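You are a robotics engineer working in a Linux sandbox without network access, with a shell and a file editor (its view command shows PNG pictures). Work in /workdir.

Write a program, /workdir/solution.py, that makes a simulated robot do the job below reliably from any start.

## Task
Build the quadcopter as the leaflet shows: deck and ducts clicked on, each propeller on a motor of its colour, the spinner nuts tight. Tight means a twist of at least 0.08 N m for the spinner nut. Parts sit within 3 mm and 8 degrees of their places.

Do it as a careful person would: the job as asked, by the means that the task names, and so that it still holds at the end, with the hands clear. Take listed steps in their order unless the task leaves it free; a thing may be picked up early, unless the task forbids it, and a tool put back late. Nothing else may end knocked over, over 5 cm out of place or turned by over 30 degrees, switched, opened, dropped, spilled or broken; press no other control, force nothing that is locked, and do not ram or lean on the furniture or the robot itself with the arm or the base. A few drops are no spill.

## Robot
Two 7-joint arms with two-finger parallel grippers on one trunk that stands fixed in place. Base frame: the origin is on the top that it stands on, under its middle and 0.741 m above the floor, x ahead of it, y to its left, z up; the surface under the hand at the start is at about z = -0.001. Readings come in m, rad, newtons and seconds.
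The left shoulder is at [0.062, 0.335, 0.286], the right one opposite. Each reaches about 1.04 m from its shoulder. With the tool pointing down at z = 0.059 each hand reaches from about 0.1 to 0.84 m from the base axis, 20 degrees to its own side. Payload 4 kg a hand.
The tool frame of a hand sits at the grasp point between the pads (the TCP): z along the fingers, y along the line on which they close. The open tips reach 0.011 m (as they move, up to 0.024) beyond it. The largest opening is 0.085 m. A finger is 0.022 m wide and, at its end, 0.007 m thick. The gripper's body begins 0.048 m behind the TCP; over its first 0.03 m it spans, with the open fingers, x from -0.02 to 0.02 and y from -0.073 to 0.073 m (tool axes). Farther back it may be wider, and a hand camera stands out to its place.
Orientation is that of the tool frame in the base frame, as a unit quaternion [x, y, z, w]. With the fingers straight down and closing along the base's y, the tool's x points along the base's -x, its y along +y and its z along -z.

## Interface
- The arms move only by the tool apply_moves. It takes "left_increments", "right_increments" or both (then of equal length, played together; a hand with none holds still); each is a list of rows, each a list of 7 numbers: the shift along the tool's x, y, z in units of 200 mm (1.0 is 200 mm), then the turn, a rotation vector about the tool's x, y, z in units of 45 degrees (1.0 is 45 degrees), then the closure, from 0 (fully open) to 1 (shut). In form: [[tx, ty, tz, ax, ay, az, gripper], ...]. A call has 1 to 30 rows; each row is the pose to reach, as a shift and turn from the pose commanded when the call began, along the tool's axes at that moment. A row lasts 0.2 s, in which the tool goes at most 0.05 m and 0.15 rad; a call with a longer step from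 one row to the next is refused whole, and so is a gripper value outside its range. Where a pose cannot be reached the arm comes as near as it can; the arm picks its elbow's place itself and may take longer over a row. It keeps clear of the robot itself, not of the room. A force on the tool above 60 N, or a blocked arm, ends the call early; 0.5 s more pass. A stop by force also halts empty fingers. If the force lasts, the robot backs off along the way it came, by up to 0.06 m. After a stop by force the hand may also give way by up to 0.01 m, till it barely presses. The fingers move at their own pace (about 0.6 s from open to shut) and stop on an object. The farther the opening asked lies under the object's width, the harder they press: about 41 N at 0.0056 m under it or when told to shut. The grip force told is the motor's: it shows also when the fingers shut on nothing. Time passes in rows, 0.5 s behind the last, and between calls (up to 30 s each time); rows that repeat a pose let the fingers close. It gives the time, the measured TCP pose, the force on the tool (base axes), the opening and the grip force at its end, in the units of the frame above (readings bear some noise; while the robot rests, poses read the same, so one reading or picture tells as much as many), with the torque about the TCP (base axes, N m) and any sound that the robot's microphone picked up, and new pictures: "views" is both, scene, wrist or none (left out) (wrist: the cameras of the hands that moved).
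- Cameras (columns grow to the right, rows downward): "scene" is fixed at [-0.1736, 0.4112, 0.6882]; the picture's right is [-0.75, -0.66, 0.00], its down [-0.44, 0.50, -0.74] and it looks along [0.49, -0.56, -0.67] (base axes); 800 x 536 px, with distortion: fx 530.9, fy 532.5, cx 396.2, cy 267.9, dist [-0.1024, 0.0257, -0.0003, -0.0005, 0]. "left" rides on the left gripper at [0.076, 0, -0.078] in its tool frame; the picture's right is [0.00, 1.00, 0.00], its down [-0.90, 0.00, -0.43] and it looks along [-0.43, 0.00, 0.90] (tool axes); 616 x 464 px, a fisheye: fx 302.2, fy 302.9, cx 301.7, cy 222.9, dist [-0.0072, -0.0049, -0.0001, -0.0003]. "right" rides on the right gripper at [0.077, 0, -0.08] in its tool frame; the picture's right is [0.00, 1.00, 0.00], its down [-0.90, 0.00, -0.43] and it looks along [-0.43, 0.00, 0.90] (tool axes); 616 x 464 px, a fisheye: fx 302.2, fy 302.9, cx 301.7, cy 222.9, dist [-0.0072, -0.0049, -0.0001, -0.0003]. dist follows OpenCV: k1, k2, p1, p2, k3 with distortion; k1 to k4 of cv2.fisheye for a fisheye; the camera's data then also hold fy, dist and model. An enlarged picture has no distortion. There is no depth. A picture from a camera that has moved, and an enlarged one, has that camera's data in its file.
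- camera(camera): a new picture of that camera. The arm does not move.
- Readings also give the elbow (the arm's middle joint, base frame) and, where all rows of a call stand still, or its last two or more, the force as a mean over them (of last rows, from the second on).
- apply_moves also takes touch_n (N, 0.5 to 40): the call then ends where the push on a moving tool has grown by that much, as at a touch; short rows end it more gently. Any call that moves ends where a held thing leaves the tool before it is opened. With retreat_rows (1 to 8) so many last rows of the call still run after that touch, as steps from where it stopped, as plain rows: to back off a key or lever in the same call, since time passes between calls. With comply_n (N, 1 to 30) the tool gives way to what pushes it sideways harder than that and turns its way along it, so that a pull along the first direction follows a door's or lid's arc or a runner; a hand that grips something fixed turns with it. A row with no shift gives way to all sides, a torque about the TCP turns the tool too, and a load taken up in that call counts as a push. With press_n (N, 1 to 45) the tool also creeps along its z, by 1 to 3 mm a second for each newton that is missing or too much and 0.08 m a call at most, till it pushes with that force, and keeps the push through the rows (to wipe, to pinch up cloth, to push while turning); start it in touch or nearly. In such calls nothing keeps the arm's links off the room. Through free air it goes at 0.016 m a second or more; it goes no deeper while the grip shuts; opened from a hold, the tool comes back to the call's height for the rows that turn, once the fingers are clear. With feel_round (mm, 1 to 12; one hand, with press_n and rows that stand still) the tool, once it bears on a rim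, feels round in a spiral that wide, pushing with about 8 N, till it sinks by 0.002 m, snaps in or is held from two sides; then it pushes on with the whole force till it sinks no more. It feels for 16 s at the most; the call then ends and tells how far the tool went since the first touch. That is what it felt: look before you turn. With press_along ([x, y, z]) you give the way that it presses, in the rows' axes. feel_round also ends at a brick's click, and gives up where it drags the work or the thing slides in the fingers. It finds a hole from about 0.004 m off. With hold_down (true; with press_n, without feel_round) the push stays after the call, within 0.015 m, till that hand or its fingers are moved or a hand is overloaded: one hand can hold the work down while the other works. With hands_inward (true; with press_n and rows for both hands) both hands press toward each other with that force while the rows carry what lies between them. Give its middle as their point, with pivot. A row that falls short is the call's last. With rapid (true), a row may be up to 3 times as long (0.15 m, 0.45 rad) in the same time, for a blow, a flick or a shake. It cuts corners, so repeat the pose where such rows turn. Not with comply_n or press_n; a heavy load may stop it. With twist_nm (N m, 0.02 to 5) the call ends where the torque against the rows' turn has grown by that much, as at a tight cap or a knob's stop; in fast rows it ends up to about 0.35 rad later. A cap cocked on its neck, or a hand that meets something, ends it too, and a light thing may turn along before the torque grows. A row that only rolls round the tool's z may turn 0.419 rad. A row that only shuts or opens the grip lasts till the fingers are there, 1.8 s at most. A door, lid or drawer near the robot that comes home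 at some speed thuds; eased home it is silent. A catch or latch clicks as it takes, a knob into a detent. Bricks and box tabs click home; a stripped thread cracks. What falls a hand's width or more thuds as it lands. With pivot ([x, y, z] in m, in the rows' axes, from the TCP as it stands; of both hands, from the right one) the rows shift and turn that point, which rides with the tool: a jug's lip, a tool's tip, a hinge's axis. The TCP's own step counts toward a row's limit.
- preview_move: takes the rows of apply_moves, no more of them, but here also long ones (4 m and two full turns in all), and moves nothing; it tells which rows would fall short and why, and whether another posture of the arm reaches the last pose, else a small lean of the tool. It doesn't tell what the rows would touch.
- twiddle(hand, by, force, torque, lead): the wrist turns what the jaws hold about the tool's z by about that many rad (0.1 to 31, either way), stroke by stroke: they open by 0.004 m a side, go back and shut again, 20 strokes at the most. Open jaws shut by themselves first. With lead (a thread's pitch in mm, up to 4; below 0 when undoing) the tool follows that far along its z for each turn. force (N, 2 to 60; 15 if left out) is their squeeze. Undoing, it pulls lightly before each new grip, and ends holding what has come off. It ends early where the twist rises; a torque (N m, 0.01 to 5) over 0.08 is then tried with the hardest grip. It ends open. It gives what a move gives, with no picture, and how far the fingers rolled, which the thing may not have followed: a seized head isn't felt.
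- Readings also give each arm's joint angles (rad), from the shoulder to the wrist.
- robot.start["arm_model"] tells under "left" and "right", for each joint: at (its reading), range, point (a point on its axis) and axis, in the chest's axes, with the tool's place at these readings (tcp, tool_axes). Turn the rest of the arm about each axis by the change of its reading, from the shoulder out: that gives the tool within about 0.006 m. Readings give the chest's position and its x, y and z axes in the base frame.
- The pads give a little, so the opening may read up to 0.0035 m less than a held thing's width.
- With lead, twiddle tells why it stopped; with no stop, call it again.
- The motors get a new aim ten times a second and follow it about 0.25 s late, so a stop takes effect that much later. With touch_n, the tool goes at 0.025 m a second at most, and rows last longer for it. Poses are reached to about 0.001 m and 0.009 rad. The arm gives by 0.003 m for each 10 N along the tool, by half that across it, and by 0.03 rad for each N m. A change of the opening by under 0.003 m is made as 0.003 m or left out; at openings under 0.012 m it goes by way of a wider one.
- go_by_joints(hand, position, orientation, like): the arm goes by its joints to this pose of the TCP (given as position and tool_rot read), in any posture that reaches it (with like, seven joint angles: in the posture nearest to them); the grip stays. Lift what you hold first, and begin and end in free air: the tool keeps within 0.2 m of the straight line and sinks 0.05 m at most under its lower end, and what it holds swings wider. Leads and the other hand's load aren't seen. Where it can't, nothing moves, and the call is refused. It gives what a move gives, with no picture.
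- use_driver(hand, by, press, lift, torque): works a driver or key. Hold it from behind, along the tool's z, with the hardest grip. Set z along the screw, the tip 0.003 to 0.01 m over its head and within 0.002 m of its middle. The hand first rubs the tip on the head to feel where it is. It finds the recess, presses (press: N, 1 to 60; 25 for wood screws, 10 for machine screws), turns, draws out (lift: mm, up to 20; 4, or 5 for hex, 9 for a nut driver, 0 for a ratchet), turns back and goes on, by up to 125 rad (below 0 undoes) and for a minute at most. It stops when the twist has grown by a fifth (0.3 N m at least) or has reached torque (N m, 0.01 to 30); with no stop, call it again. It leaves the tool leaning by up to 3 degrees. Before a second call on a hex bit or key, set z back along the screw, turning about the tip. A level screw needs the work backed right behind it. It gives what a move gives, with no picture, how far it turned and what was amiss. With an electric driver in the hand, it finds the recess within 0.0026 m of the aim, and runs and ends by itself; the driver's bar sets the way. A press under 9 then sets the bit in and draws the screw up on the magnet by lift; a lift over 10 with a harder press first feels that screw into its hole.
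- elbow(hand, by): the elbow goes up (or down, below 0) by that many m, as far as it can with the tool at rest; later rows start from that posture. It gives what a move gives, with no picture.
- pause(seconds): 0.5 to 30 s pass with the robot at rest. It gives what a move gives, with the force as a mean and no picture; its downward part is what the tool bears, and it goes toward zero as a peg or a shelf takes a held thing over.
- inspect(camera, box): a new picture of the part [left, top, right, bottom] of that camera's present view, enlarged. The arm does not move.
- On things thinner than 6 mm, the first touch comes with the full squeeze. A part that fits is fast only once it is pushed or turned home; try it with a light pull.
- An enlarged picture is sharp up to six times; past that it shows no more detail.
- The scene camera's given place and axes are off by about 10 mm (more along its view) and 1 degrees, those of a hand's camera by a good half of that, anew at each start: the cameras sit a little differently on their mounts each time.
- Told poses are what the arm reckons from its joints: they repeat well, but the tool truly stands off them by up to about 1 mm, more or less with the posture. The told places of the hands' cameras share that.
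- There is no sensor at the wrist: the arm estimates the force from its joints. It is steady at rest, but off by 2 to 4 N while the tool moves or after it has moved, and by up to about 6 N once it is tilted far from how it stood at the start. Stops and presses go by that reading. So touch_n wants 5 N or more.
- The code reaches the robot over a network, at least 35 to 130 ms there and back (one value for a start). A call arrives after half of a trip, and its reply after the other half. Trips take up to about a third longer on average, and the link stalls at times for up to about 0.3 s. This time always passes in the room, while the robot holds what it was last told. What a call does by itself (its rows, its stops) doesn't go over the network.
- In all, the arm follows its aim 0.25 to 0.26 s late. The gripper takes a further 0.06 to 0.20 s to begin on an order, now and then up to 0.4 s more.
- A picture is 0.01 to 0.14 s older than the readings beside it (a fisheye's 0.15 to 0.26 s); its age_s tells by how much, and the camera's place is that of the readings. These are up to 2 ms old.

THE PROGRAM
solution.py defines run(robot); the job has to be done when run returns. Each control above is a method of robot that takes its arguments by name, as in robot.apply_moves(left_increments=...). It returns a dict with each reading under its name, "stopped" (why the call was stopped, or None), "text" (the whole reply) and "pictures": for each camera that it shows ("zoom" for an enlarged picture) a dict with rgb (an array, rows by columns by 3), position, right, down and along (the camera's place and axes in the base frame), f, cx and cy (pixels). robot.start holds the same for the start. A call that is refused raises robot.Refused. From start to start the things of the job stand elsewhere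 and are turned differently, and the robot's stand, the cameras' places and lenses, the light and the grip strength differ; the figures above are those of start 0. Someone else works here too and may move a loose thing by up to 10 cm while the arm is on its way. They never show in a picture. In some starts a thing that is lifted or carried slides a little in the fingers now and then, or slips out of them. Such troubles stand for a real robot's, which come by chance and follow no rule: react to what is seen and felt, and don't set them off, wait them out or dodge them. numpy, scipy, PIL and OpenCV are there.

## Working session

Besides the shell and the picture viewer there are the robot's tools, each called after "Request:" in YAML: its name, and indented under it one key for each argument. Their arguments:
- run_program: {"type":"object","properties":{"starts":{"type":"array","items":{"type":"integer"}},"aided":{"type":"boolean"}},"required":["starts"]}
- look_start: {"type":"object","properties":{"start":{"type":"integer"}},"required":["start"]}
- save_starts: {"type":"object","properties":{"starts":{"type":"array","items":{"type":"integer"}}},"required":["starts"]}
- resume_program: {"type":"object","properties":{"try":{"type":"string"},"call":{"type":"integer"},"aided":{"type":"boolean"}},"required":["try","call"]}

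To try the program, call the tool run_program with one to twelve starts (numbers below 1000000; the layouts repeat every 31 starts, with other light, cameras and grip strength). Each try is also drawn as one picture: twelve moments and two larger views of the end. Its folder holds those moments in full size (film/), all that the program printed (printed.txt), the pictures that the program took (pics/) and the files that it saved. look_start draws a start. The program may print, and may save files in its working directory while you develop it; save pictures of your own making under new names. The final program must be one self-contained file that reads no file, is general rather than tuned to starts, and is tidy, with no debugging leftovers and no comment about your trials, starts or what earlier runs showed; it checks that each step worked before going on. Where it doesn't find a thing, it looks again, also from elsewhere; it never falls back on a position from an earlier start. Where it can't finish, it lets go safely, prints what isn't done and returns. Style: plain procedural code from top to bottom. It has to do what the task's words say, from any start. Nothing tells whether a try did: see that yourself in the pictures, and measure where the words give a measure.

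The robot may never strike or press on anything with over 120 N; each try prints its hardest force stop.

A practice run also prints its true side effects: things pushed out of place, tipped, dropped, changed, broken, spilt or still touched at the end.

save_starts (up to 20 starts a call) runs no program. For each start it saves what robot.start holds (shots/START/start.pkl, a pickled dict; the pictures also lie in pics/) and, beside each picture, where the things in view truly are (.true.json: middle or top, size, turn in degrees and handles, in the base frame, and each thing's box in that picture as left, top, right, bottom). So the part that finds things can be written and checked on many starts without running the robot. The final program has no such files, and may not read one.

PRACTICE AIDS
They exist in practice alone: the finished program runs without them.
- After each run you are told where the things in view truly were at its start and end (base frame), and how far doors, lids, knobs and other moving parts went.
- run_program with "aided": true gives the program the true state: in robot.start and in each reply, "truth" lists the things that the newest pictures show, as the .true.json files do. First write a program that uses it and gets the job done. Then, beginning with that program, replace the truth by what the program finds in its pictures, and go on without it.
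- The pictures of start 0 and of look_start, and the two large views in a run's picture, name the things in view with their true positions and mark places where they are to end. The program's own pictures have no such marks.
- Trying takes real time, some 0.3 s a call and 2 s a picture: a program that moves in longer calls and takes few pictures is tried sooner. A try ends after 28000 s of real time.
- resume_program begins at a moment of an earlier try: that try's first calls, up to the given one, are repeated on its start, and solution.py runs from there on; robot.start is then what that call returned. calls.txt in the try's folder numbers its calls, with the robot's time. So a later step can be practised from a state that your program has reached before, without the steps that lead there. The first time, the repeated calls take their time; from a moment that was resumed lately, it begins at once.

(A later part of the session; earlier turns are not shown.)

```bash
cd /workdir; sed -n 1262,1420p runs/049_start90/log.txt | cut -c1-330
```

```text
    > let_go left loose [call 665 t 1712.7]
    < let_go None  (1.7s)
    > check_seat left <nut loose [307.2   15.93  33.18] yaw -100.1 tilt 2.4> [-68. -50.  36.] yaw 90.0 tilt 0.0 [call 667 t 1715.9]
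      > keep_to_frame left [call 667 t 1715.9]
        fit 244 frame+ e0.83 c0.78 ok [370.68 -39.    -5.67] yaw -76.9 tilt 0.1 moved [0.5  1.69 0.03]
      < keep_to_frame True  (5.3s)
      fit 245 nut e0.81 c0.98 ok [306.39  15.9   31.84] yaw 13.1 tilt 0.0 moved [-0.13  0.09 -1.52]
    < check_seat 1.4858196276341364  (7.9s)
    SEAT nut 1.4858196276341364 [-0.1   0.12  1.48] yaw 0.0 tilt 0.1
  < make_fast True  (214.4s)
  > put_away left [call 669 t 1715.9]
  < put_away None  (0.0s)
< mount True  (247.6s)
==== ADVANCE ['nut'] call 669
> building_sites 0 [call 669 t 1715.9]
< building_sites [array([[  0.23,   0.97,  -0.  , 370.68],
       [ -0.97,   0.23,  -0.  , -39.    (1.7s)
> plan_seating <nut loose [ 637.94 -367.11    2.13] yaw 140.2 tilt 90.0> [ 68. -50.  36.] yaw 0.0 tilt 0.0 [call 669 t 1715.9]
< plan_seating None  (0.0s)
> plan_shift <nut loose [ 637.94 -367.11    2.13] yaw 140.2 tilt 90.0> [0. 0. 0.] yaw 0.0 tilt 0.0 fn [call 669 t 1715.9]
< plan_shift None  (0.1s)
> plan_shift <nut loose [ 637.94 -367.11    2.13] yaw 140.2 tilt 90.0> [0. 0. 0.] yaw 0.0 tilt 0.0 fn [call 669 t 1715.9]
< plan_shift None  (0.1s)
> plan_shift <nut loose [ 637.94 -367.11    2.13] yaw 140.2 tilt 90.0> [-10.7    0.     8.15] yaw 0.0 tilt 90.0 fn [call 669 t 1715.9]
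< plan_shift None  (0.5s)
> plan_shift <nut loose [ 637.94 -367.11    2.13] yaw 140.2 tilt 90.0> [-9.53  0.   12.71] yaw 0.0 tilt 117.0 fn [call 669 t 1715.9]
< plan_shift None  (0.2s)
> make_room [{'kind': 'nut', 'pose': array([[   0.  ,   -0.64,   -0.77,  637.94],
       [   [call 669 t 1715.9]
< make_room True  (0.1s)
==== ADVANCE ['nut'] call 669
> building_sites 0 [call 669 t 1715.9]
< building_sites [array([[  0.23,   0.97,  -0.  , 370.68],
       [ -0.97,   0.23,  -0.  , -39.    (1.6s)
> plan_seating <nut loose [ 637.94 -367.11    2.13] yaw 140.2 tilt 90.0> [ 68. -50.  36.] yaw 0.0 tilt 0.0 [call 669 t 1715.9]
< plan_seating None  (0.1s)
> plan_shift <nut loose [ 637.94 -367.11    2.13] yaw 140.2 tilt 90.0> [0. 0. 0.] yaw 0.0 tilt 0.0 fn [call 669 t 1715.9]
< plan_shift None  (0.2s)
> plan_shift <nut loose [ 637.94 -367.11    2.13] yaw 140.2 tilt 90.0> [0. 0. 0.] yaw 0.0 tilt 0.0 fn [call 669 t 1715.9]
< plan_shift None  (0.2s)
> plan_shift <nut loose [ 637.94 -367.11    2.13] yaw 140.2 tilt 90.0> [-10.7    0.     8.15] yaw 0.0 tilt 90.0 fn [call 669 t 1715.9]
< plan_shift <plan right w18.73473430653209 o26.73473430653209 cost 8.27 hold [-20.11  -2.98  20.61] yaw 8.5 tilt 118.9 target [418.54 158.17   2.3 ] yaw 170.2 tilt 90.0>  (2.8s)
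> relocate <nut loose [ 637.94 -367.11    2.13] yaw 140.2 tilt 90.0> <plan right w18.73473430653209 o26.73473430653209 cost 8.27 hold [-20.11  -2.98  20.61] yaw 8.5 tilt 118.9 target [418.54 158.17   2.3 ] yaw 170.2 tilt 90.0> [call 669 t 1715.9]
  > take_hold <nut loose [ 637.94 -367.11    2.13] yaw 140.2 tilt 90.0> <plan right w18.73473430653209 o26.73473430653209 cost 8.27 hold [-20.11  -2.98  20.61] yaw 8.5 tilt 118.9 target [418.54 158.17   2.3 ] yaw 170.2 tilt 90.0> [call 669 t 1715.9]
    > travel left [349.9  400.12 340.  ] yaw 17.2 tilt 180.0 [call 669 t 1715.9]
    < travel True  (4.3s)
    > travel right [ 611.06 -333.22   61.21] yaw 125.2 tilt 150.0 [ 624.02 -351.62   24.24] yaw 125.2 tilt 150.0 [ 611.06 -333.22   61.21] yaw 125.2 tilt 150.0 [ 624.02 -351.62   44.24] yaw 125.2 tilt 150.0 [call 671 t 1733.3]
    < travel True  (1.6s)
    fit 246 nut e0.75 c0.98 ok [ 637.34 -367.44    2.18] yaw 139.6 tilt 90.0 moved [-0.6  -0.33  0.05]
    fit 247 nut e0.78 c0.98 ok [ 637.56 -367.33    2.23] yaw 140.0 tilt 90.0 moved [0.21 0.11 0.09]
    #677 apply_moves {'touch_n': 7} pos [ 623.7 -349.9   23. ] F [-2.7, 3.4, 2.1] M [-0.03, -0.01, 0.29] open 0.0268 0.1  []
    #678 apply_moves {} pos [ 624.7 -349.8   27.8] F [-1.9, 1.9, 3.8] M [-0.01, -0.11, 0.25] open 0.008 1.5 STOP ['stopped in row 1 (right hand): the force on the tool passed its limit at 60 N (the readings are from after the stop); the commanded pose is now the measured one']
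    > let_go right loose 8.0 [call 678 t 1744.5]
    < let_go None  (1.9s)
  < take_hold False  (13.0s)
  > put_away right [call 680 t 1748.3]
  < put_away None  (0.0s)
< relocate False  (13.0s)
==== ADVANCE ['nut'] call 680
> building_sites 0 [call 680 t 1748.3]
< building_sites [array([[  0.23,   0.97,  -0.  , 370.68],
       [ -0.97,   0.23,  -0.  , -39.    (1.4s)
> plan_seating <nut loose [ 639.38 -366.16    2.36] yaw 140.3 tilt 90.4> [ 68. -50.  36.] yaw 0.0 tilt 0.0 [call 680 t 1748.3]
< plan_seating None  (0.1s)
> plan_shift <nut loose [ 639.38 -366.16    2.36] yaw 140.3 tilt 90.4> [0. 0. 0.] yaw 0.0 tilt 0.0 fn [call 680 t 1748.3]
< plan_shift None  (0.2s)
> plan_shift <nut loose [ 639.38 -366.16    2.36] yaw 140.3 tilt 90.4> [0. 0. 0.] yaw 0.0 tilt 0.0 fn [call 680 t 1748.3]
< plan_shift None  (0.2s)
> plan_shift <nut loose [ 639.38 -366.16    2.36] yaw 140.3 tilt 90.4> [-10.7    0.     8.15] yaw 0.0 tilt 90.0 fn [call 680 t 1748.3]
< plan_shift <plan right w18.73473430653209 o26.73473430653209 cost 4.98 hold [-19.93  -2.28  18.02] yaw 5.4 tilt 109.3 target [418.55 158.19   2.3 ] yaw 170.3 tilt 90.0>  (3.3s)
> relocate <nut loose [ 639.38 -366.16    2.36] yaw 140.3 tilt 90.4> <plan right w18.73473430653209 o26.73473430653209 cost 4.98 hold [-19.93  -2.28  18.02] yaw 5.4 tilt 109.3 target [418.55 158.19   2.3 ] yaw 170.3 tilt 90.0> [call 680 t 1748.3]
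  > take_hold <nut loose [ 639.38 -366.16    2.36] yaw 140.3 tilt 90.4> <plan right w18.73473430653209 o26.73473430653209 cost 4.98 hold [-19.93  -2.28  18.02] yaw 5.4 tilt 109.3 target [418.55 158.19   2.3 ] yaw 170.3 tilt 90.0> [call 680 t 1748.3]
    > travel right [ 617.74 -340.14   64.37] yaw 125.2 tilt 159.7 [ 626.87 -352.83   24.18] yaw 125.2 tilt 159.7 [ 617.74 -340.14   64.37] yaw 125.2 tilt 159.7 [ 626.87 -352.83   44.18] yaw 125.2 tilt 159.7 [call 681 t 1754.1]
    < travel True  (0.9s)
    fit 248 nut e0.78 c0.98 ok [ 646.98 -365.34    2.15] yaw 159.5 tilt 90.0 moved [-0.33 -0.26  0.01]
  < take_hold False  (4.1s)
  > put_away right [call 683 t 1756.2]
  < put_away None  (0.0s)
< relocate False  (4.1s)
> make_room [{'kind': 'nut', 'pose': array([[   0.  ,   -0.35,   -0.94,  646.98],
       [   [call 683 t 1756.2]
  > slide_leaflet [call 683 t 1756.2]
    > travel right [ 601.67 -271.66  153.64] yaw 10.2 tilt 120.0 [ 635.76 -265.5   133.64] yaw 10.2 tilt 120.0 [ 592.33 -220.    153.64] yaw 10.2 tilt 120.0 [ 626.41 -213.83  133.64] yaw 10.2 tilt 120.0 [call 684 t 1757.8]
      SWING right delta [-0.06  0.05  0.    0.48 -0.11 -0.99 -0.93] max 0.99 time 3.6 joint err 0.125 pose err 
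    < travel True  (5.4s)
    #689 apply_moves {'touch_n': 8} pos [ 626.4 -213.3  134. ] F [-1.7, 0.6, -0.3] M [-0.03, -0.08, -0.32] open 0.0 31.2  []
  < slide_leaflet True  (14.9s)
< make_room True  (15.0s)
==== ADVANCE ['nut'] call 692
> building_sites 0 [call 692 t 1779.5]
< building_sites [array([[  0.23,   0.97,  -0.  , 370.68],
       [ -0.97,   0.23,  -0.  , -39.    (1.7s)
> plan_seating <nut loose [ 646.98 -365.34    2.15] yaw 159.5 tilt 90.0> [ 68. -50.  36.] yaw 0.0 tilt 0.0 [call 692 t 1779.5]
< plan_seating None  (0.1s)
> plan_shift <nut loose [ 646.98 -365.34    2.15] yaw 159.5 tilt 90.0> [0. 0. 0.] yaw 0.0 tilt 0.0 fn [call 692 t 1779.5]
< plan_shift None  (0.2s)
> plan_shift <nut loose [ 646.98 -365.34    2.15] yaw 159.5 tilt 90.0> [0. 0. 0.] yaw 0.0 tilt 0.0 fn [call 692 t 1779.5]
< plan_shift None  (0.2s)
> plan_shift <nut loose [ 646.98 -365.34    2.15] yaw 159.5 tilt 90.0> [-10.7    0.     8.15] yaw 0.0 tilt 90.0 fn [call 692 t 1779.5]
< plan_shift <plan right w22.630378810054488 o30.630378810054488 cost 7.25 hold [-20.04 -11.85  12.14] yaw -69.7 tilt 93.4 target [416.25 166.81   2.3 ] yaw -140.5 tilt 90.0>  (2.8s)
> relocate <nut loose [ 646.98 -365.34    2.15] yaw 159.5 tilt 90.0> <plan right w22.630378810054488 o30.630378810054488 cost 7.25 hold [-20.04 -11.85  12.14] yaw -69.7 tilt 93.4 target [416.25 166.81   2.3 ] yaw -140.5 tilt 90.0> [call 692 t 1779.5]
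  > take_hold <nut loose [ 646.98 -365.34    2.15] yaw 159.5 tilt 90.0> <plan right w22.630378810054488 o30.630378810054488 cost 7.25 hold [-20.04 -11.85  12.14] yaw -69.7 tilt 93.4 target [416.25 166.81   2.3 ] yaw -140.5 tilt 90.0> [call 692 t 1779.5]
    > travel right [ 642.55 -334.85   64.48] yaw 79.5 tilt 160.0 [ 639.75 -349.99   24.19] yaw 79.5 tilt 160.0 [ 642.55 -334.85   64.48] yaw 79.5 tilt 160.0 [ 639.75 -349.99   44.19] yaw 79.5 tilt 160.0 [call 693 t 1785.7]
    < travel True  (4.5s)
    fit 249 nut e0.74 c0.97 ok [ 646.99 -365.78    2.13] yaw 159.3 tilt 90.0 moved [ 0.02 -0.45 -0.01]
    fit 250 nut e0.67 c0.97 ok [ 647.25 -365.73    2.16] yaw 159.1 tilt 90.0 moved [0.26 0.06 0.02]
    #701 apply_moves {'touch_n': 7} pos [ 639.8 -349.7   22.4] F [-0.5, 2.6, 2.6] M [-0.24, 0.21, 0.16] open 0.0308 0.0  []
  < take_hold True  (12.3s)
  > lift right [call 702 t 1803.8]
  < lift True  (3.3s)
  > set_down right [416.25 166.81   2.3 ] yaw -140.5 tilt 90.0 [call 703 t 1807.1]
    > travel right [397.05 170.18  63.34] yaw 139.5 tilt 160.0 [397.05 170.18  29.34] yaw 139.5 tilt 160.0 [385.34 180.18  69.63] yaw 139.5 tilt 160.0 [397.05 170.18  49.34] yaw 139.5 tilt 160.0 [call 703 t 1807.1]
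      #704 go_by_joints  pos [ 645.5 -349.8  197.7] F [1.9, 1.6, 3.7] M [-0.28, 0.34, 0.09] open 0.0047 0.1 STOP ['heard: thud', 'stopped (right hand): the held thing left the tool; the commanded pose is now the measured one']
    < travel False  (1.8s)
  < set_down False  (1.8s)
  > put_away right [call 704 t 1809.0]
    > let_go right lost back=0 [call 704 t 1809.0]
    < let_go None  (0.6s)
  < put_away None  (0.6s)
< relocate False  (18.0s)
==== ADVANCE ['nut'] call 705
> find_lost [call 705 t 1810.3]
  > look_round <nut lost [ 652.53 -368.28  172.7 ] yaw 159.3 tilt 91.0> [call 705 t 1810.3]
    > look_at [ 642.52 -364.49   -5.86] 230 -0.6635147445355922 [call 705 t 1810.3]
      > travel right [ 566.17 -278.49  193.33] yaw -48.4 tilt 150.0 [call 705 t 1810.3]
      < travel True  (3.5s)
      fit 251 nut e0.81 c0.97 ok [ 621.47 -353.71    2.15] yaw -3.6 tilt 90.0 moved [0.33 0.54 0.01]
      recognise right nut [ 631.85 -355.45    2.14]  True 3.0s
    < look_at right  (9.9s)
  < look_round None  (9.9s)
  > sweep 0.8343225244365615 False [call 709 t 1820.7]
    > look_at [ 632.15 -354.39   -5.86] 130 [call 709 t 1820.7]
      > travel right [ 588.2  -306.5   106.73] yaw -47.5 tilt 150.0 [call 709 t 1820.7]
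      < travel True  (1.3s)
      fit 252 nut e0.81 c0.97 ok [ 621.33 -353.38    2.15] yaw -3.6 tilt 90.0 moved [-0.53  0.35  0.01]
      recognise right nut [ 631.36 -354.93    2.14]  True 3.2s
    < look_at right  (7.9s)
  < sweep None  (7.9s)
< find_lost None  (17.8s)
> building_sites 0 [call 713 t 1825.3]
< building_sites [array([[  0.23,   0.97,  -0.  , 370.68],
       [ -0.97,   0.23,  -0.  , -39.    (5.0s)
> plan_seating <nut loose [ 621.33 -353.38    2.15] yaw -3.6 tilt 90.0> [ 68. -50.  36.] yaw 0.0 tilt 0.0 [call 713 t 1825.3]
< plan_seating None  (0.7s)
> plan_shift <nut loose [ 621.33 -353.38    2.15] yaw -3.6 tilt 90.0> [0. 0. 0.] yaw 0.0 tilt 0.0 fn [call 713 t 1825.3]
< plan_shift None  (0.8s)
> plan_shift <nut loose [ 621.33 -353.38    2.15] yaw -3.6 tilt 90.0> [0. 0. 0.] yaw 0.0 tilt 0.0 fn [call 713 t 1825.3]
< plan_shift None  (0.6s)
> plan_shift <nut loose [ 621.33 -353.38    2.15] yaw -3.6 tilt 90.0> [-10.7    0.     8.15] yaw 0.0 tilt 90.0 fn [call 713 t 1825.3]
< plan_shift <plan right w21.389561133010492 o29.389561133010492 cost 4.52 hold [-20.17   6.    10.68] yaw 70.0 tilt 90.0 target [323.25 153.59   2.3 ] yaw -63.6 tilt 90.0>  (23.5s)
> relocate <nut loose [ 621.33 -353.38    2.15] yaw -3.6 tilt 90.0> <plan right w21.389561133010492 o29.389561133010492 cost 4.52 hold [-20.17   6.    10.68] yaw 70.0 tilt 90.0 target [323.25 153.59   2.3 ] yaw -63.6 tilt 90.0> [call 713 t 1825.3]
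  > take_hold <nut loose [ 621.33 -353.38    2.15] yaw -3.6 tilt 90.0> <plan right w21.389561133010492 o29.389561133010492 cost 4.52 hold [-20.17   6.    10.68] yaw 70.0 tilt 90.0 target [323.25 153.59   2.3 ] yaw -63.6 tilt 90.0> [call 713 t 1825.3]
    > travel right [ 633.34 -332.71   64.61] yaw 86.4 tilt 160.0 [ 632.37 -348.07   24.32] yaw 86.4 tilt 160.0 [ 633.34 -332.71   64.61] yaw 86.4 tilt 160.0 [ 632.37 -348.07   44.32] yaw 86.4 tilt 160.0 [call 714 t 1843.0]
    < travel True  (3.6s)
    fit 253 nut e0.82 c0.97 ok [ 621.71 -353.11    2.16] yaw -4.3 tilt 90.0 moved [0.38 0.28 0.02]
    fit 254 nut e0.84 c0.97 ok [ 622.07 -352.64    2.6 ] yaw -3.9 tilt 90.1 moved [0.33 6.41 6.95]
  < take_hold False  (15.8s)
  > put_away right [call 718 t 1854.7]
  < put_away None  (0.0s)
```

```bash
cd /workdir && cat src/a_head.py src/b_shapes.py src/c_parts.py
```

```text
"""Builds the quadcopter of the leaflet with two arms.

Every part has a small solid model. A part is found by its colour, measured by fitting the model's
edges to enlarged pictures, measured again in the hand, set on the frame and checked there.
Lengths are in mm and angles in rad; a pose is a 4 x 4 matrix.
"""
import itertools

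import cv2
import numpy as np
from scipy import ndimage
from scipy.optimize import least_squares
from scipy.spatial.distance import cdist
from scipy.spatial.transform import Rotation

PI = np.pi
DEG = PI / 180
X, Y, Z = np.eye(3)
HANDS = ("left", "right")


# ---------------------------------------------------------------- poses

def unit(v):
    return v / (np.linalg.norm(v, axis=-1, keepdims=True) + 1e-12)


def shift(x=0.0, y=0.0, z=0.0):
    pose = np.eye(4)
    pose[:3, 3] = x, y, z
    return pose


def turn(rotvec):
    pose = np.eye(4)
    pose[:3, :3] = cv2.Rodrigues(np.asarray(rotvec, float))[0]
    return pose


def inverse(pose):
    back = np.eye(4)
    back[:3, :3] = pose[:3, :3].T
    back[:3, 3] = -pose[:3, :3].T @ pose[:3, 3]
    return back


def apply(pose, points):
    return np.asarray(points, float) @ pose[:3, :3].T + pose[:3, 3]


def rotvec_of(pose):
    return Rotation.from_matrix(pose[:3, :3]).as_rotvec()


def yaw_of(pose):
    return np.arctan2(pose[1, 0], pose[0, 0])


def wrap(angle, period=2 * PI):
    return (angle + period / 2) % period - period / 2


def angle_between(a, b):
    return np.arccos(np.clip(unit(a) @ unit(b), -1, 1))


def gap(a, b):
    """The distance and the angle between two poses."""
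    return np.linalg.norm(a[:3, 3] - b[:3, 3]), np.linalg.norm(rotvec_of(inverse(a) @ b))


def nudged(pose, motion):
    """The pose shifted by motion[:3] and turned about its origin by motion[3:], in base axes."""
    moved = turn(motion[3:]) @ pose
    moved[:3, 3] = pose[:3, 3] + motion[:3]
    return moved


# ---------------------------------------------------------------- solid models

def new_model():
    return {"solids": [], "edges": [], "limbs": [], "patches": [], "label": None, "mirror": False}


def outline(sx, sy, corner, pitch):
    """Points round a rectangle with rounded corners, and their outward normals."""
    points, normals = [], []
    core = np.array([sx / 2 - corner, sy / 2 - corner, 0])
    arc = max(3, round(corner * PI / 2 / pitch)) if corner > 1.3 else 0
    for k in range(4):
        normal = np.round([np.cos(k * PI / 2), np.sin(k * PI / 2), 0])
        along = np.cross(Z, normal)
        count = int(2 * abs(core @ along) / pitch + 0.3)
        for t in (np.arange(count) + 0.5) / max(count, 1) * 2 - 1:
            points.append(core * (normal + t * along) + corner * normal)
            normals.append(normal)
        for a in (k + (np.arange(arc) + 0.5) / max(arc, 1)) * PI / 2:
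            normals.append(np.array([np.cos(a), np.sin(a), 0]))
            points.append(core * (normal + along) + corner * normals[-1])
    return np.array(points), np.array(normals)


def add_edge(model, at, point, side_a, side_b, fillet=0.0):
    """One sample of the edge between two faces with the normals side_a and side_b."""
    core = apply(at, point - fillet * (side_a + side_b))
    model["edges"].append(np.r_[core, at[:3, :3] @ side_a, at[:3, :3] @ side_b, fillet])


def add_loop(model, at, sx, sy, corner, z, up=1, out=1, fillet=0.0, pitch=2.5):
    for point, normal in zip(*outline(sx, sy, corner, pitch)):
        add_edge(model, at, point + z * Z, up * Z, out * normal, fillet)


def add_hole(model, at, diameter, depth):
    for z, up in ((0, -1), (depth, 1)):
        add_loop(model, at, diameter, diameter, diameter / 2, z, up, -1)


def add_limb(model, at, centre, radius, slope=0.0):
    """A ring of a smooth surface: it adds to the outline wherever the view grazes it."""
    for side in (-1, 1):
        model["limbs"].append(np.r_[apply(at, centre), at[:3, 2], radius, slope, side])


def add_solid(model, at, sx, sy, corner, z0, z1, wall=1e3):
    model["solids"].append((inverse(at), sx / 2 - corner, sy / 2 - corner, corner, z0, z1, wall))


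def add_patch(model, at, point, normal, colour):
    model["patches"].append(np.r_[apply(at, point), at[:3, :3] @ normal, COLOURS.index(colour)])


def add_prism(model, at, sx, sy, corner, z0, z1, colour=None, wall=1e3, fillet=0.0, pitch=2.5):
    """An upright prism with rounded corners; with a wall it is hollow."""
    add_solid(model, at, sx, sy, corner, z0 + 0.6 * fillet, z1 - 0.6 * fillet, wall)
    for z, up in ((z0, -1), (z1, 1)):
        add_loop(model, at, sx, sy, corner, z, up, 1, fillet, pitch)
        if wall < sx:
            add_loop(model, at, sx - 2 * wall, sy - 2 * wall, max(corner - wall, 0), z, up, -1, 0, pitch)
    count = int((z1 - z0 - 2 * fillet) / min(pitch, 2.5) + 0.3)
    levels = z0 + fillet + (np.arange(count) + 0.5) / max(count, 1) * (z1 - z0 - 2 * fillet)
    for i, j in itertools.product((-1, 1), repeat=2) if sx > 2 * corner else [(0, 0)]:
        for z in levels:
            add_limb(model, at, [i * (sx / 2 - corner), j * (sy / 2 - corner), z], corner)
    if colour:
        for point, normal in zip(*outline(sx, sy, corner, 2 * pitch)):
            add_patch(model, at, point + (z0 + z1) / 2 * Z, normal, colour)
            add_patch(model, at, point + z1 * Z - min(wall / 2, 1.5, sx / 8) * normal, Z, colour)
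            if wall < sx:
                add_patch(model, at, point + (z0 + z1) / 2 * Z - wall * normal, -normal, colour)


def add_round(model, at, diameter, z0, z1, colour=None, **more):
    add_prism(model, at, diameter, diameter, diameter / 2, z0, z1, colour, **more)


def finished(model):
    for key, width in (("edges", 10), ("limbs", 9), ("patches", 7)):
        model[key] = np.array(model[key]).reshape(-1, width)
    return model


def hidden(points, eye, bodies):
    """Which points are covered, seen from the eye, by the bodies (pairs of model and pose)."""
    covered = np.zeros(len(points), bool)
    steps = np.linspace(0, 1, 9)
    for model, pose in bodies:
        local = apply(inverse(pose), np.vstack([points, eye]))
        for at, hx, hy, corner, z0, z1, wall in model["solids"]:
            p = apply(at, local)
            p, ray = p[:-1], p[-1] - p[:-1]
            ends = (np.array([[z0], [z1]]) - p[:, 2]) / (ray[:, 2] + 1e-9)
            t0, t1 = np.clip(ends.min(0), 0, 1), np.clip(ends.max(0), 0, 1)
            t = t0[:, None] + (t1 - t0)[:, None] * steps
            dx = np.abs(p[:, :1] + t * ray[:, :1]) - hx
            dy = np.abs(p[:, 1:2] + t * ray[:, 1:2]) - hy
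            depth = corner - np.hypot(np.maximum(dx, 0), np.maximum(dy, 0)) - np.minimum(np.maximum(dx, dy), 0)
            covered |= (t1 > t0) & (depth.max(1) > 0) & (depth.min(1) < wall)
    return covered


def all_contours(model, eye):
    """Every contour sample in the model's axes: place, normal across the view, way out, and if it faces the eye."""
    edges, limbs = model["edges"], model["limbs"]
    core, a, b, fillet = edges[:, :3], edges[:, 3:6], edges[:, 6:9], edges[:, 9:]
    ray = unit(eye - core)
    facing_a, facing_b = (a * ray).sum(1), (b * ray).sum(1)
    normal = unit(np.cross(np.cross(a, b), ray))
    normal *= np.where((normal * (a + b)).sum(1) < 0, -1, 1)[:, None]
    crease = (facing_a > 0) & (facing_b > 0)
    out = np.where(crease[:, None], unit(a + b), normal)
    facing = (np.maximum(facing_a, facing_b) > 0) & ~(crease & (np.minimum(facing_a, facing_b) < 0.1))
    centre, axis, radius, slope, side = limbs[:, :3], limbs[:, 3:6], limbs[:, 6:7], limbs[:, 7:8], limbs[:, 8:]
    height = ((eye - centre) * axis).sum(1, keepdims=True)
    across = eye - centre - height * axis
    cos = (radius - slope * height) / (np.linalg.norm(across, axis=1, keepdims=True) + 1e-9)
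    sin = side * np.sqrt(np.clip(1 - cos ** 2, 0, 1))
    radial = cos * unit(across) + sin * np.cross(axis, unit(across))
    limb_normal = unit(radial + slope * axis)
    return (np.vstack([core + fillet * out, centre + radius * radial]), np.vstack([normal, limb_normal]),
            np.vstack([out, limb_normal]), np.r_[facing, np.abs(cos[:, 0]) < 0.9])


def contours(model, pose, view, others=()):
    """The contour samples that a view can see, and their normals, in the base frame."""
    eye = view["pose"][:3, 3]
    points, normals, out, facing = all_contours(model, apply(inverse(pose), eye))
    probes = apply(pose, (points + 0.25 * out)[facing])
    points, normals = apply(pose, points[facing]), normals[facing] @ pose[:3, :3].T
    seen = in_picture(view, project(view, points), 6)
    seen &= ~hidden(probes + 0.5 * unit(eye - probes), eye, [(model, pose), *others, *view["bodies"]])
    return points[seen], normals[seen]


# ---------------------------------------------------------------- the kit

HUES = {"red": (-15, 30, 0.55), "orange": (38, 70, 0.9), "yellow": (72, 98, 0.85), "green": (108, 140, 0.6),
        "board": (128, 168, 0.28), "teal": (166, 205, 0.3), "blue": (208, 265, 0.3)}
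COLOURS = [*HUES, "grey", "wood"]
WOOD = np.array([0.19, -0.38])
HERE = np.eye(4)
MOTORS = [(68, 50, "orange"), (-68, 50, "green"), (-68, -50, "orange"), (68, -50, "green")]


def frame_model():
    model = new_model()
    add_prism(model, shift(0, -4), 44, 124, 3, 9, 12, "grey", fillet=1.0, pitch=5)
    for x, y, colour in MOTORS:
        at, i, j = shift(x, y), np.sign(x), np.sign(y)
        add_round(model, at, 34, 9, 12, fillet=1.0, pitch=5)
        add_prism(model, at @ turn(Z * np.arctan2(32 * j, 50 * i)) @ shift(-35), 50, 14.8, 0, 9, 12, fillet=1.0, pitch=5)
        add_round(model, at, 21.9, 12, 24.8, colour)
        add_solid(model, at, 18.4, 18.4, 9.2, 24.8, 27.1)
        add_loop(model, at, 18.5, 18.5, 9.25, 27.1)
        for point in outline(12, 12, 6, 3)[0]:
            add_patch(model, at, point + 27.1 * Z, Z, colour)
        add_solid(model, at, 4.6, 4.6, 2.3, 27.1, 42.3)
        add_loop(model, at, 4.8, 4.8, 2.4, 43.0, fillet=1.4)
        for z in (37, 38, 39, 40, 41):
            add_limb(model, at, z * Z, 2.45)
        add_round(model, shift(15 * i, 4 + 34 * j), 6.3, 12, 37.9, "blue")
        add_round(model, shift(15 * i, 4 + 34 * j), 3.8, 37.9, 42.7)
        add_round(model, shift(15.25 * i, 4 + 15.25 * j), 6.2, 12, 15.6, "red")
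        add_round(model, shift(15.25 * i, 4 + 15.25 * j), 2.8, 15.6, 22.7)
    add_tray(model, shift(0, -52), 20, 17, 12, 12, 19.7)
    return finished(model)


def add_tray(model, at, sx, sy, base, floor, top):
    """Four walls with a lead-in round a pocket of sx by sy."""
    add_solid(model, at, sx + 6.2, sy + 6.2, 0, base - 1, floor)
    add_solid(model, at, sx + 6.2, sy + 6.2, 0, floor, top - 1.25, 3.1)
    add_solid(model, at, sx + 6.2, sy + 6.2, 0, floor, top, 1.5)
    add_loop(model, at, sx + 6.2, sy + 6.2, 0, top)
    add_loop(model, at, sx + 6.2, sy + 6.2, 0, base + 0.3, -1)
    add_loop(model, at, sx, sy, 0, top - 1.25, 1, -1)
    add_loop(model, at, sx, sy, 0, floor + 0.3, -1, -1)


def camera_model():
    model = new_model()
    add_prism(model, HERE, 18.9, 16, 1, 0, 28, "yellow", fillet=1.0, pitch=1.5)
    add_round(model, shift(0, 0, 19) @ turn(X * PI / 2), 13.3, 8, 19, "grey", pitch=2)
    for point in outline(14, 11, 0, 4)[0]:
        add_patch(model, HERE, point, -Z, "yellow")
    return finished(model)


def board_model():
    model = new_model()
    add_prism(model, HERE, 38, 38, 3.2, 0, 1.9, "board", pitch=2)
    add_solid(model, HERE, 21.5, 22, 0, 1.9, 6.7)
    add_loop(model, HERE, 21.8, 22, 0, 2.2, -1)
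    for i, j in itertools.product((-1, 1), repeat=2):
        add_hole(model, shift(15.25 * i, 15.25 * j), 3.8, 1.9)
        for z in (4, 6, 8, 10, 12):
            add_limb(model, HERE, [10.3 * i, 10.6 * j, z], 0.45)
    for x in (-10, -6, -2, 2, 6, 10):
        add_solid(model, shift(x), 1.4, 22, 0, 6.7, 14.1)
        add_loop(model, shift(x), 1.4, 22, 0, 14.1, pitch=4.5)
        add_patch(model, shift(x), 14.1 * Z, Z, "grey")
        for y in (-7, 0, 7):
            add_patch(model, HERE, [x, y, 0], -Z, "board")
    return finished(model)


def deck_model():
    model = new_model()
    add_prism(model, HERE, 42.1, 80.1, 3.3, 0, 2.5, "grey")
    add_tray(model, HERE, 31, 53, 2.5, 2.5, 13.75)
    for i, j in itertools.product((-1, 1), repeat=2):
        add_hole(model, shift(15 * i, 34 * j), 4.6, 2.5)
    for point in outline(34, 56, 0, 6)[0]:
        add_patch(model, HERE, point + 13.75 * Z, Z, "grey")
        add_patch(model, HERE, point, -Z, "grey")
    return finished(model)


def battery_model():
    model = new_model()
    add_prism(model, HERE, 30.1, 52, 1.75, 0, 28, fillet=1.75)
    for j in (-1, 1):
        for x in range(-12, 13, 3):
            add_edge(model, HERE, np.array([x, 11.7 * j, 28.1]), Z, j * Y)
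        for a, y in itertools.product((-9, 0, 9), (15, 22)):
            add_patch(model, HERE, [a, j * y, 28], Z, "red")
            add_patch(model, HERE, [a, j * y, 0], -Z, "red")
            add_patch(model, HERE, [a, j * 26, y - 4], j * Y, "red")
            for i in (-1, 1):
                add_patch(model, HERE, [15 * i, j * y, 14 + a], i * X, "red")
        for a in (-9, 0, 9):
            add_patch(model, HERE, [a, 9 * j, 28], Z, "grey")
            add_patch(model, HERE, [15 * j, a, 20], j * X, "grey")
            add_patch(model, HERE, [a, 6 * j, 0], -Z, "red")
    return finished({**model, "label": np.mgrid[-11:11.1:0.5, -8:8.1:0.5, 28:29].T[0]})


def duct_model():
    model = new_model()
    add_solid(model, HERE, 84, 84, 42, 0, 12, 1.9)
    add_solid(model, HERE, 85, 85, 42.5, 12, 22, 1.2)
    add_solid(model, HERE, 87, 87, 43.5, 22, 26.5, 1.2)
    add_loop(model, HERE, 88, 88, 44, 26.9, pitch=3.5)
    add_loop(model, HERE, 80, 80, 40, 0, -1, -1, pitch=3.5)
    add_loop(model, HERE, 84, 84, 42, 0, -1, pitch=3.5)
    add_round(model, HERE, 30, 0, 6.6, "teal", wall=3.65, pitch=2)
    for point, normal in zip(*outline(86, 86, 43, 10)):
        add_patch(model, HERE, point + 26.9 * Z, Z, "teal")
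        add_patch(model, HERE, point - 2 * normal, -Z, "teal")
        add_patch(model, HERE, point + 14 * Z - 2 * normal, -normal, "teal")
    for k in range(4):
        add_prism(model, turn(Z * k * PI / 2) @ shift(27.5), 26, 6, 0, 0.2, 3.4, "teal", pitch=3)
    return finished(model)


def propeller_model(colour, twist):
    model = new_model()
    add_round(model, HERE, 13.95, 0, 8.3, colour, pitch=1.2)
    add_loop(model, HERE, 5.1, 5.1, 2.55, 8.3, 1, -1, pitch=1)
    for k in range(2):
        at = turn(Z * k * PI) @ shift(21.3, 0, 4.1) @ turn(X * twist)
        add_solid(model, at, 33, 10, 5, -0.5, 0)
        for a in np.arange(-130, 131, 10) * DEG:
            add_edge(model, at, np.array([17 * np.cos(a), 6.75 * np.sin(a), 0]), Z,
                     unit(np.array([6.75 * np.cos(a), 17 * np.sin(a), 0])))
        for x, y in itertools.product((-9, -3, 3, 9, 13), (-2.5, 2.5)):
            add_patch(model, at, [x, y, 0.3], Z, colour)
    return finished(model)


def nut_model():
    model = new_model()
    add_round(model, HERE, 16.35, 0, 12, pitch=1.2)
    add_loop(model, HERE, 5.2, 5.2, 2.6, 0, -1, -1)
    for a in np.arange(6, 84, 7) * DEG:
        add_limb(model, HERE, (12 + 9.45 * np.sin(a)) * Z, 7.55 * np.cos(a), 0.8 * np.tan(a))
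    for diameter, top in ((14, 14.5), (11.5, 17.5), (7, 20)):
        add_solid(model, HERE, diameter, diameter, diameter / 2, 12, top)
    for normal in outline(8, 8, 4, 2)[1]:
        for radius, z, slope in ((8.2, 3, 0), (8.2, 9, 0), (7.2, 15, 0.3), (5.2, 19, 0.9), (2.6, 20.9, 2.2)):
            add_patch(model, HERE, radius * normal + z * Z, unit(normal + slope * Z), "grey")
    return finished({**model, "mirror": True})


def grip(axis, width, centre, span, floor=None, ledge=False, up=Z):
    """Two opposite faces to hold: their middle, half extent (across, up), and the lowest place for the finger tips.

    The floor always counts where the part has a ledge there, and otherwise only when it is set into its seat.
    A grip without a floor is for taking the part from its underside.
    """
    return {"axis": axis, "width": width, "centre": np.array(centre, float), "span": span, "floor": floor, "ledge": ledge,
            "up": up, "slack": 0.0, "pinch": False}


def aslant(main, length, most=75):
    """Grips at an angle to a main one. They need a wider opening, and serve only to carry a part to a better place."""
    return [{**main, "axis": apply(turn(Z * a), main["axis"]), "slack": main["width"] * (np.cos(a) - 1) + length * abs(np.sin(a))}
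            for a in np.r_[-most:0:15, 15:most + 1:15] * DEG]


def box_grips(sx, sy, *faces):
    return [grip(X, sx, *faces), grip(Y, sy, *faces), *aslant(grip(X, sx, *faces), sy)]


def pinch(skin, up, angle):
    """A level grip on a lying part, by the two points of its skin that the pads meet first."""
    axis = apply(turn(up * angle), Y)
    a, b = skin[np.argmax(skin @ axis)], skin[np.argmin(skin @ axis)]
    span = (np.abs([np.cross(axis, up), up] @ (a - b)) / 2 + 1) / 0.8
    return {**grip(axis, (a - b) @ axis, (a + b) / 2, span, 3, up=up), "pinch": True}


def nut_grips(rests):
    """A nut is held by its flats; a lying one that leaves no room for that is taken askew or pinched by its ends."""
    model = nut_model()
    skin = np.vstack([-0.01 * Z, model["edges"][:, :3]] + [limb[:3] + limb[6] * outline(8, 8, 4, 0.3)[1] for limb in model["limbs"]])
    flats = [grip(axis, 16.3, (0, 0, 6), (4, 5.5), 3) for axis in outline(8, 8, 4, 2)[1][:6] @ turn(Z * PI / 12)[:3, :3]]
    skewed = [grip(np.cos(a) * Y + np.sin(a) * Z, 16.3 + 9.3 * abs(a), (0, 0, 9.5), (8, 1.5), 3, up=X) for a in np.r_[-30, -15, 15, 30] * DEG]
    return flats + skewed + [pinch(skin, turn(rest * DEG)[2, :3], angle * DEG) for rest in rests for angle in range(40, 141, 10)]


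def lying(facts, rotation):
    """The pose of a part so turned that touches the level zero, with its middle over the origin."""
    pose, edges = rotation @ shift(0, 0, -facts["height"] / 2), facts["model"]["edges"]
    return shift(0, 0, -(apply(pose, edges[:, :3])[:, 2] - edges[:, 9]).min()) @ pose


def kind(title, model, count, symmetry, radius, height, colours, area, grips, rests=(HERE,), lead=0.0, slant=0, proud=0.0, press=None):
    """The facts about one kind of part.

    Radius and height bound the part, and area bounds its outline on the map. Rests are the ways it can lie, the usual
    one first: poses, or turns in degrees. Lead is how far it slides into its seat, with the hand leaning by up to slant
    degrees; it then still stands proud by so much. Press gives the fingers' opening, their level on the part and the
    forces that push it home.
    """
    facts = {"title": title, "model": model, "count": count, "symmetry": symmetry, "radius": radius, "height": height,
             "colours": colours.split(), "area": area, "grips": grips, "lead": lead, "slant": slant, "proud": proud, "press": press}
    return {**facts, "rests": [rest if rest.ndim == 2 else lying(facts, turn(rest * DEG)) for rest in rests]}


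PEG = 16.1
HUB = grip(Y, 14, (0, 0, 4.5), (2, 3), 1.3)
CLICK = [18, 27, 36, 45]
KINDS = {
    "duct": kind("duct", duct_model(), 4, 4, 44, 27, "teal", (4500, 12500),
                 [grip(way, 4, 40.5 * way + 16 * Z, (3, 8), 6, True) for way in outline(8, 8, 4, 2)[1]]
                 + [grip(np.cross(Z, way), 6, 28 * way + 1.8 * Z, (3, 1.5)) for way in (X, -X, Y, -Y)],
                 [HERE, 180 * Y], lead=15, press=(36, 3.4, CLICK)),
    "frame": kind("frame", frame_model(), 1, 1, 102, 44, "grey", (8000, 50000), [grip(X, 44, (0, 0, 10), (8, 2), 4)]),
    "camera": kind("camera", camera_model(), 1, 1, 20, 28, "yellow", (400, 2100),
                   [grip(X, 19, (0, 0, 19), (7, 7), 11), grip(Y, 27.5, (0, -5.7, 19), (4, 4), 11),
                    *aslant(grip(X, 19, (0, -4, 19), (6, 6), 11), 30)],
                   [HERE, 90 * Y, -90 * Y, -90 * X, 180 * Y, 48 * X], lead=8, slant=30),
    "board": kind("flight board", board_model(), 1, 2, 26, 14, "grey board", (1150, 2900),
                  box_grips(21.6, 22, (0, 0, 9), (10, 4), 5, True) + [grip(axis, 38, (0, 0, 1), (8, 1)) for axis in (X, Y)],
                  [HERE, 180 * Y, 124 * X, 124 * Y], lead=7, slant=20),
    "deck": kind("deck", deck_model(), 1, 2, 45, 14, "grey", (1400, 6000),
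                 box_grips(37.2, 59.2, (0, 0, 9), (10, 4), 3.8, True) + [grip(X, 42.1, (0, 0, 1.2), (8, 1))],
                 [HERE, 180 * Y, 102 * Y], lead=5, press=(13, 2.7, CLICK)),
    "battery": kind("battery", battery_model(), 1, 2, 30, 28, "red", (900, 4800),
                    box_grips(30, 52, (0, 0, 19), (9, 7), 14.5),
                    [HERE, 90 * Y, 180 * Y, 90 * X], lead=9.5, slant=20, proud=2.6, press=(13, 28, [30])),
    "orange": kind("orange propeller", propeller_model("orange", 16.7 * DEG), 2, 2, 38, 8.3, "orange", (650, 1900),
                   [HUB, *aslant(HUB, 60, 30)], [shift(0, 0, PEG), HERE], lead=16.5, slant=40),
    "green": kind("green propeller", propeller_model("green", -16.7 * DEG), 2, 2, 38, 8.3, "green", (650, 1900),
                  [HUB, *aslant(HUB, 60, 30)], [shift(0, 0, PEG), HERE], lead=16.5, slant=40),
    "nut": kind("spinner nut", nut_model(), 4, 12, 12, 21.4, "grey", (30, 1000), nut_grips([90 * Y, 117 * Y]),
                [90 * Y, HERE, 117 * Y], lead=5, proud=3.6),
}
STEPS = [[("camera", shift(0, -51.3, 12.3)), ("board", shift(0, 4, 16.2))],
         [("deck", shift(0, 4, 38.1))],
         [("battery", shift(0, 4, 40.6))],
         [("duct", shift(x, y, 12)) for x, y, _ in MOTORS],
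         [(colour, shift(x, y, 27.6) @ turn(Z * PI / 2)) for x, y, colour in MOTORS],
         [("nut", shift(x, y, 36)) for x, y, _ in MOTORS]]
```

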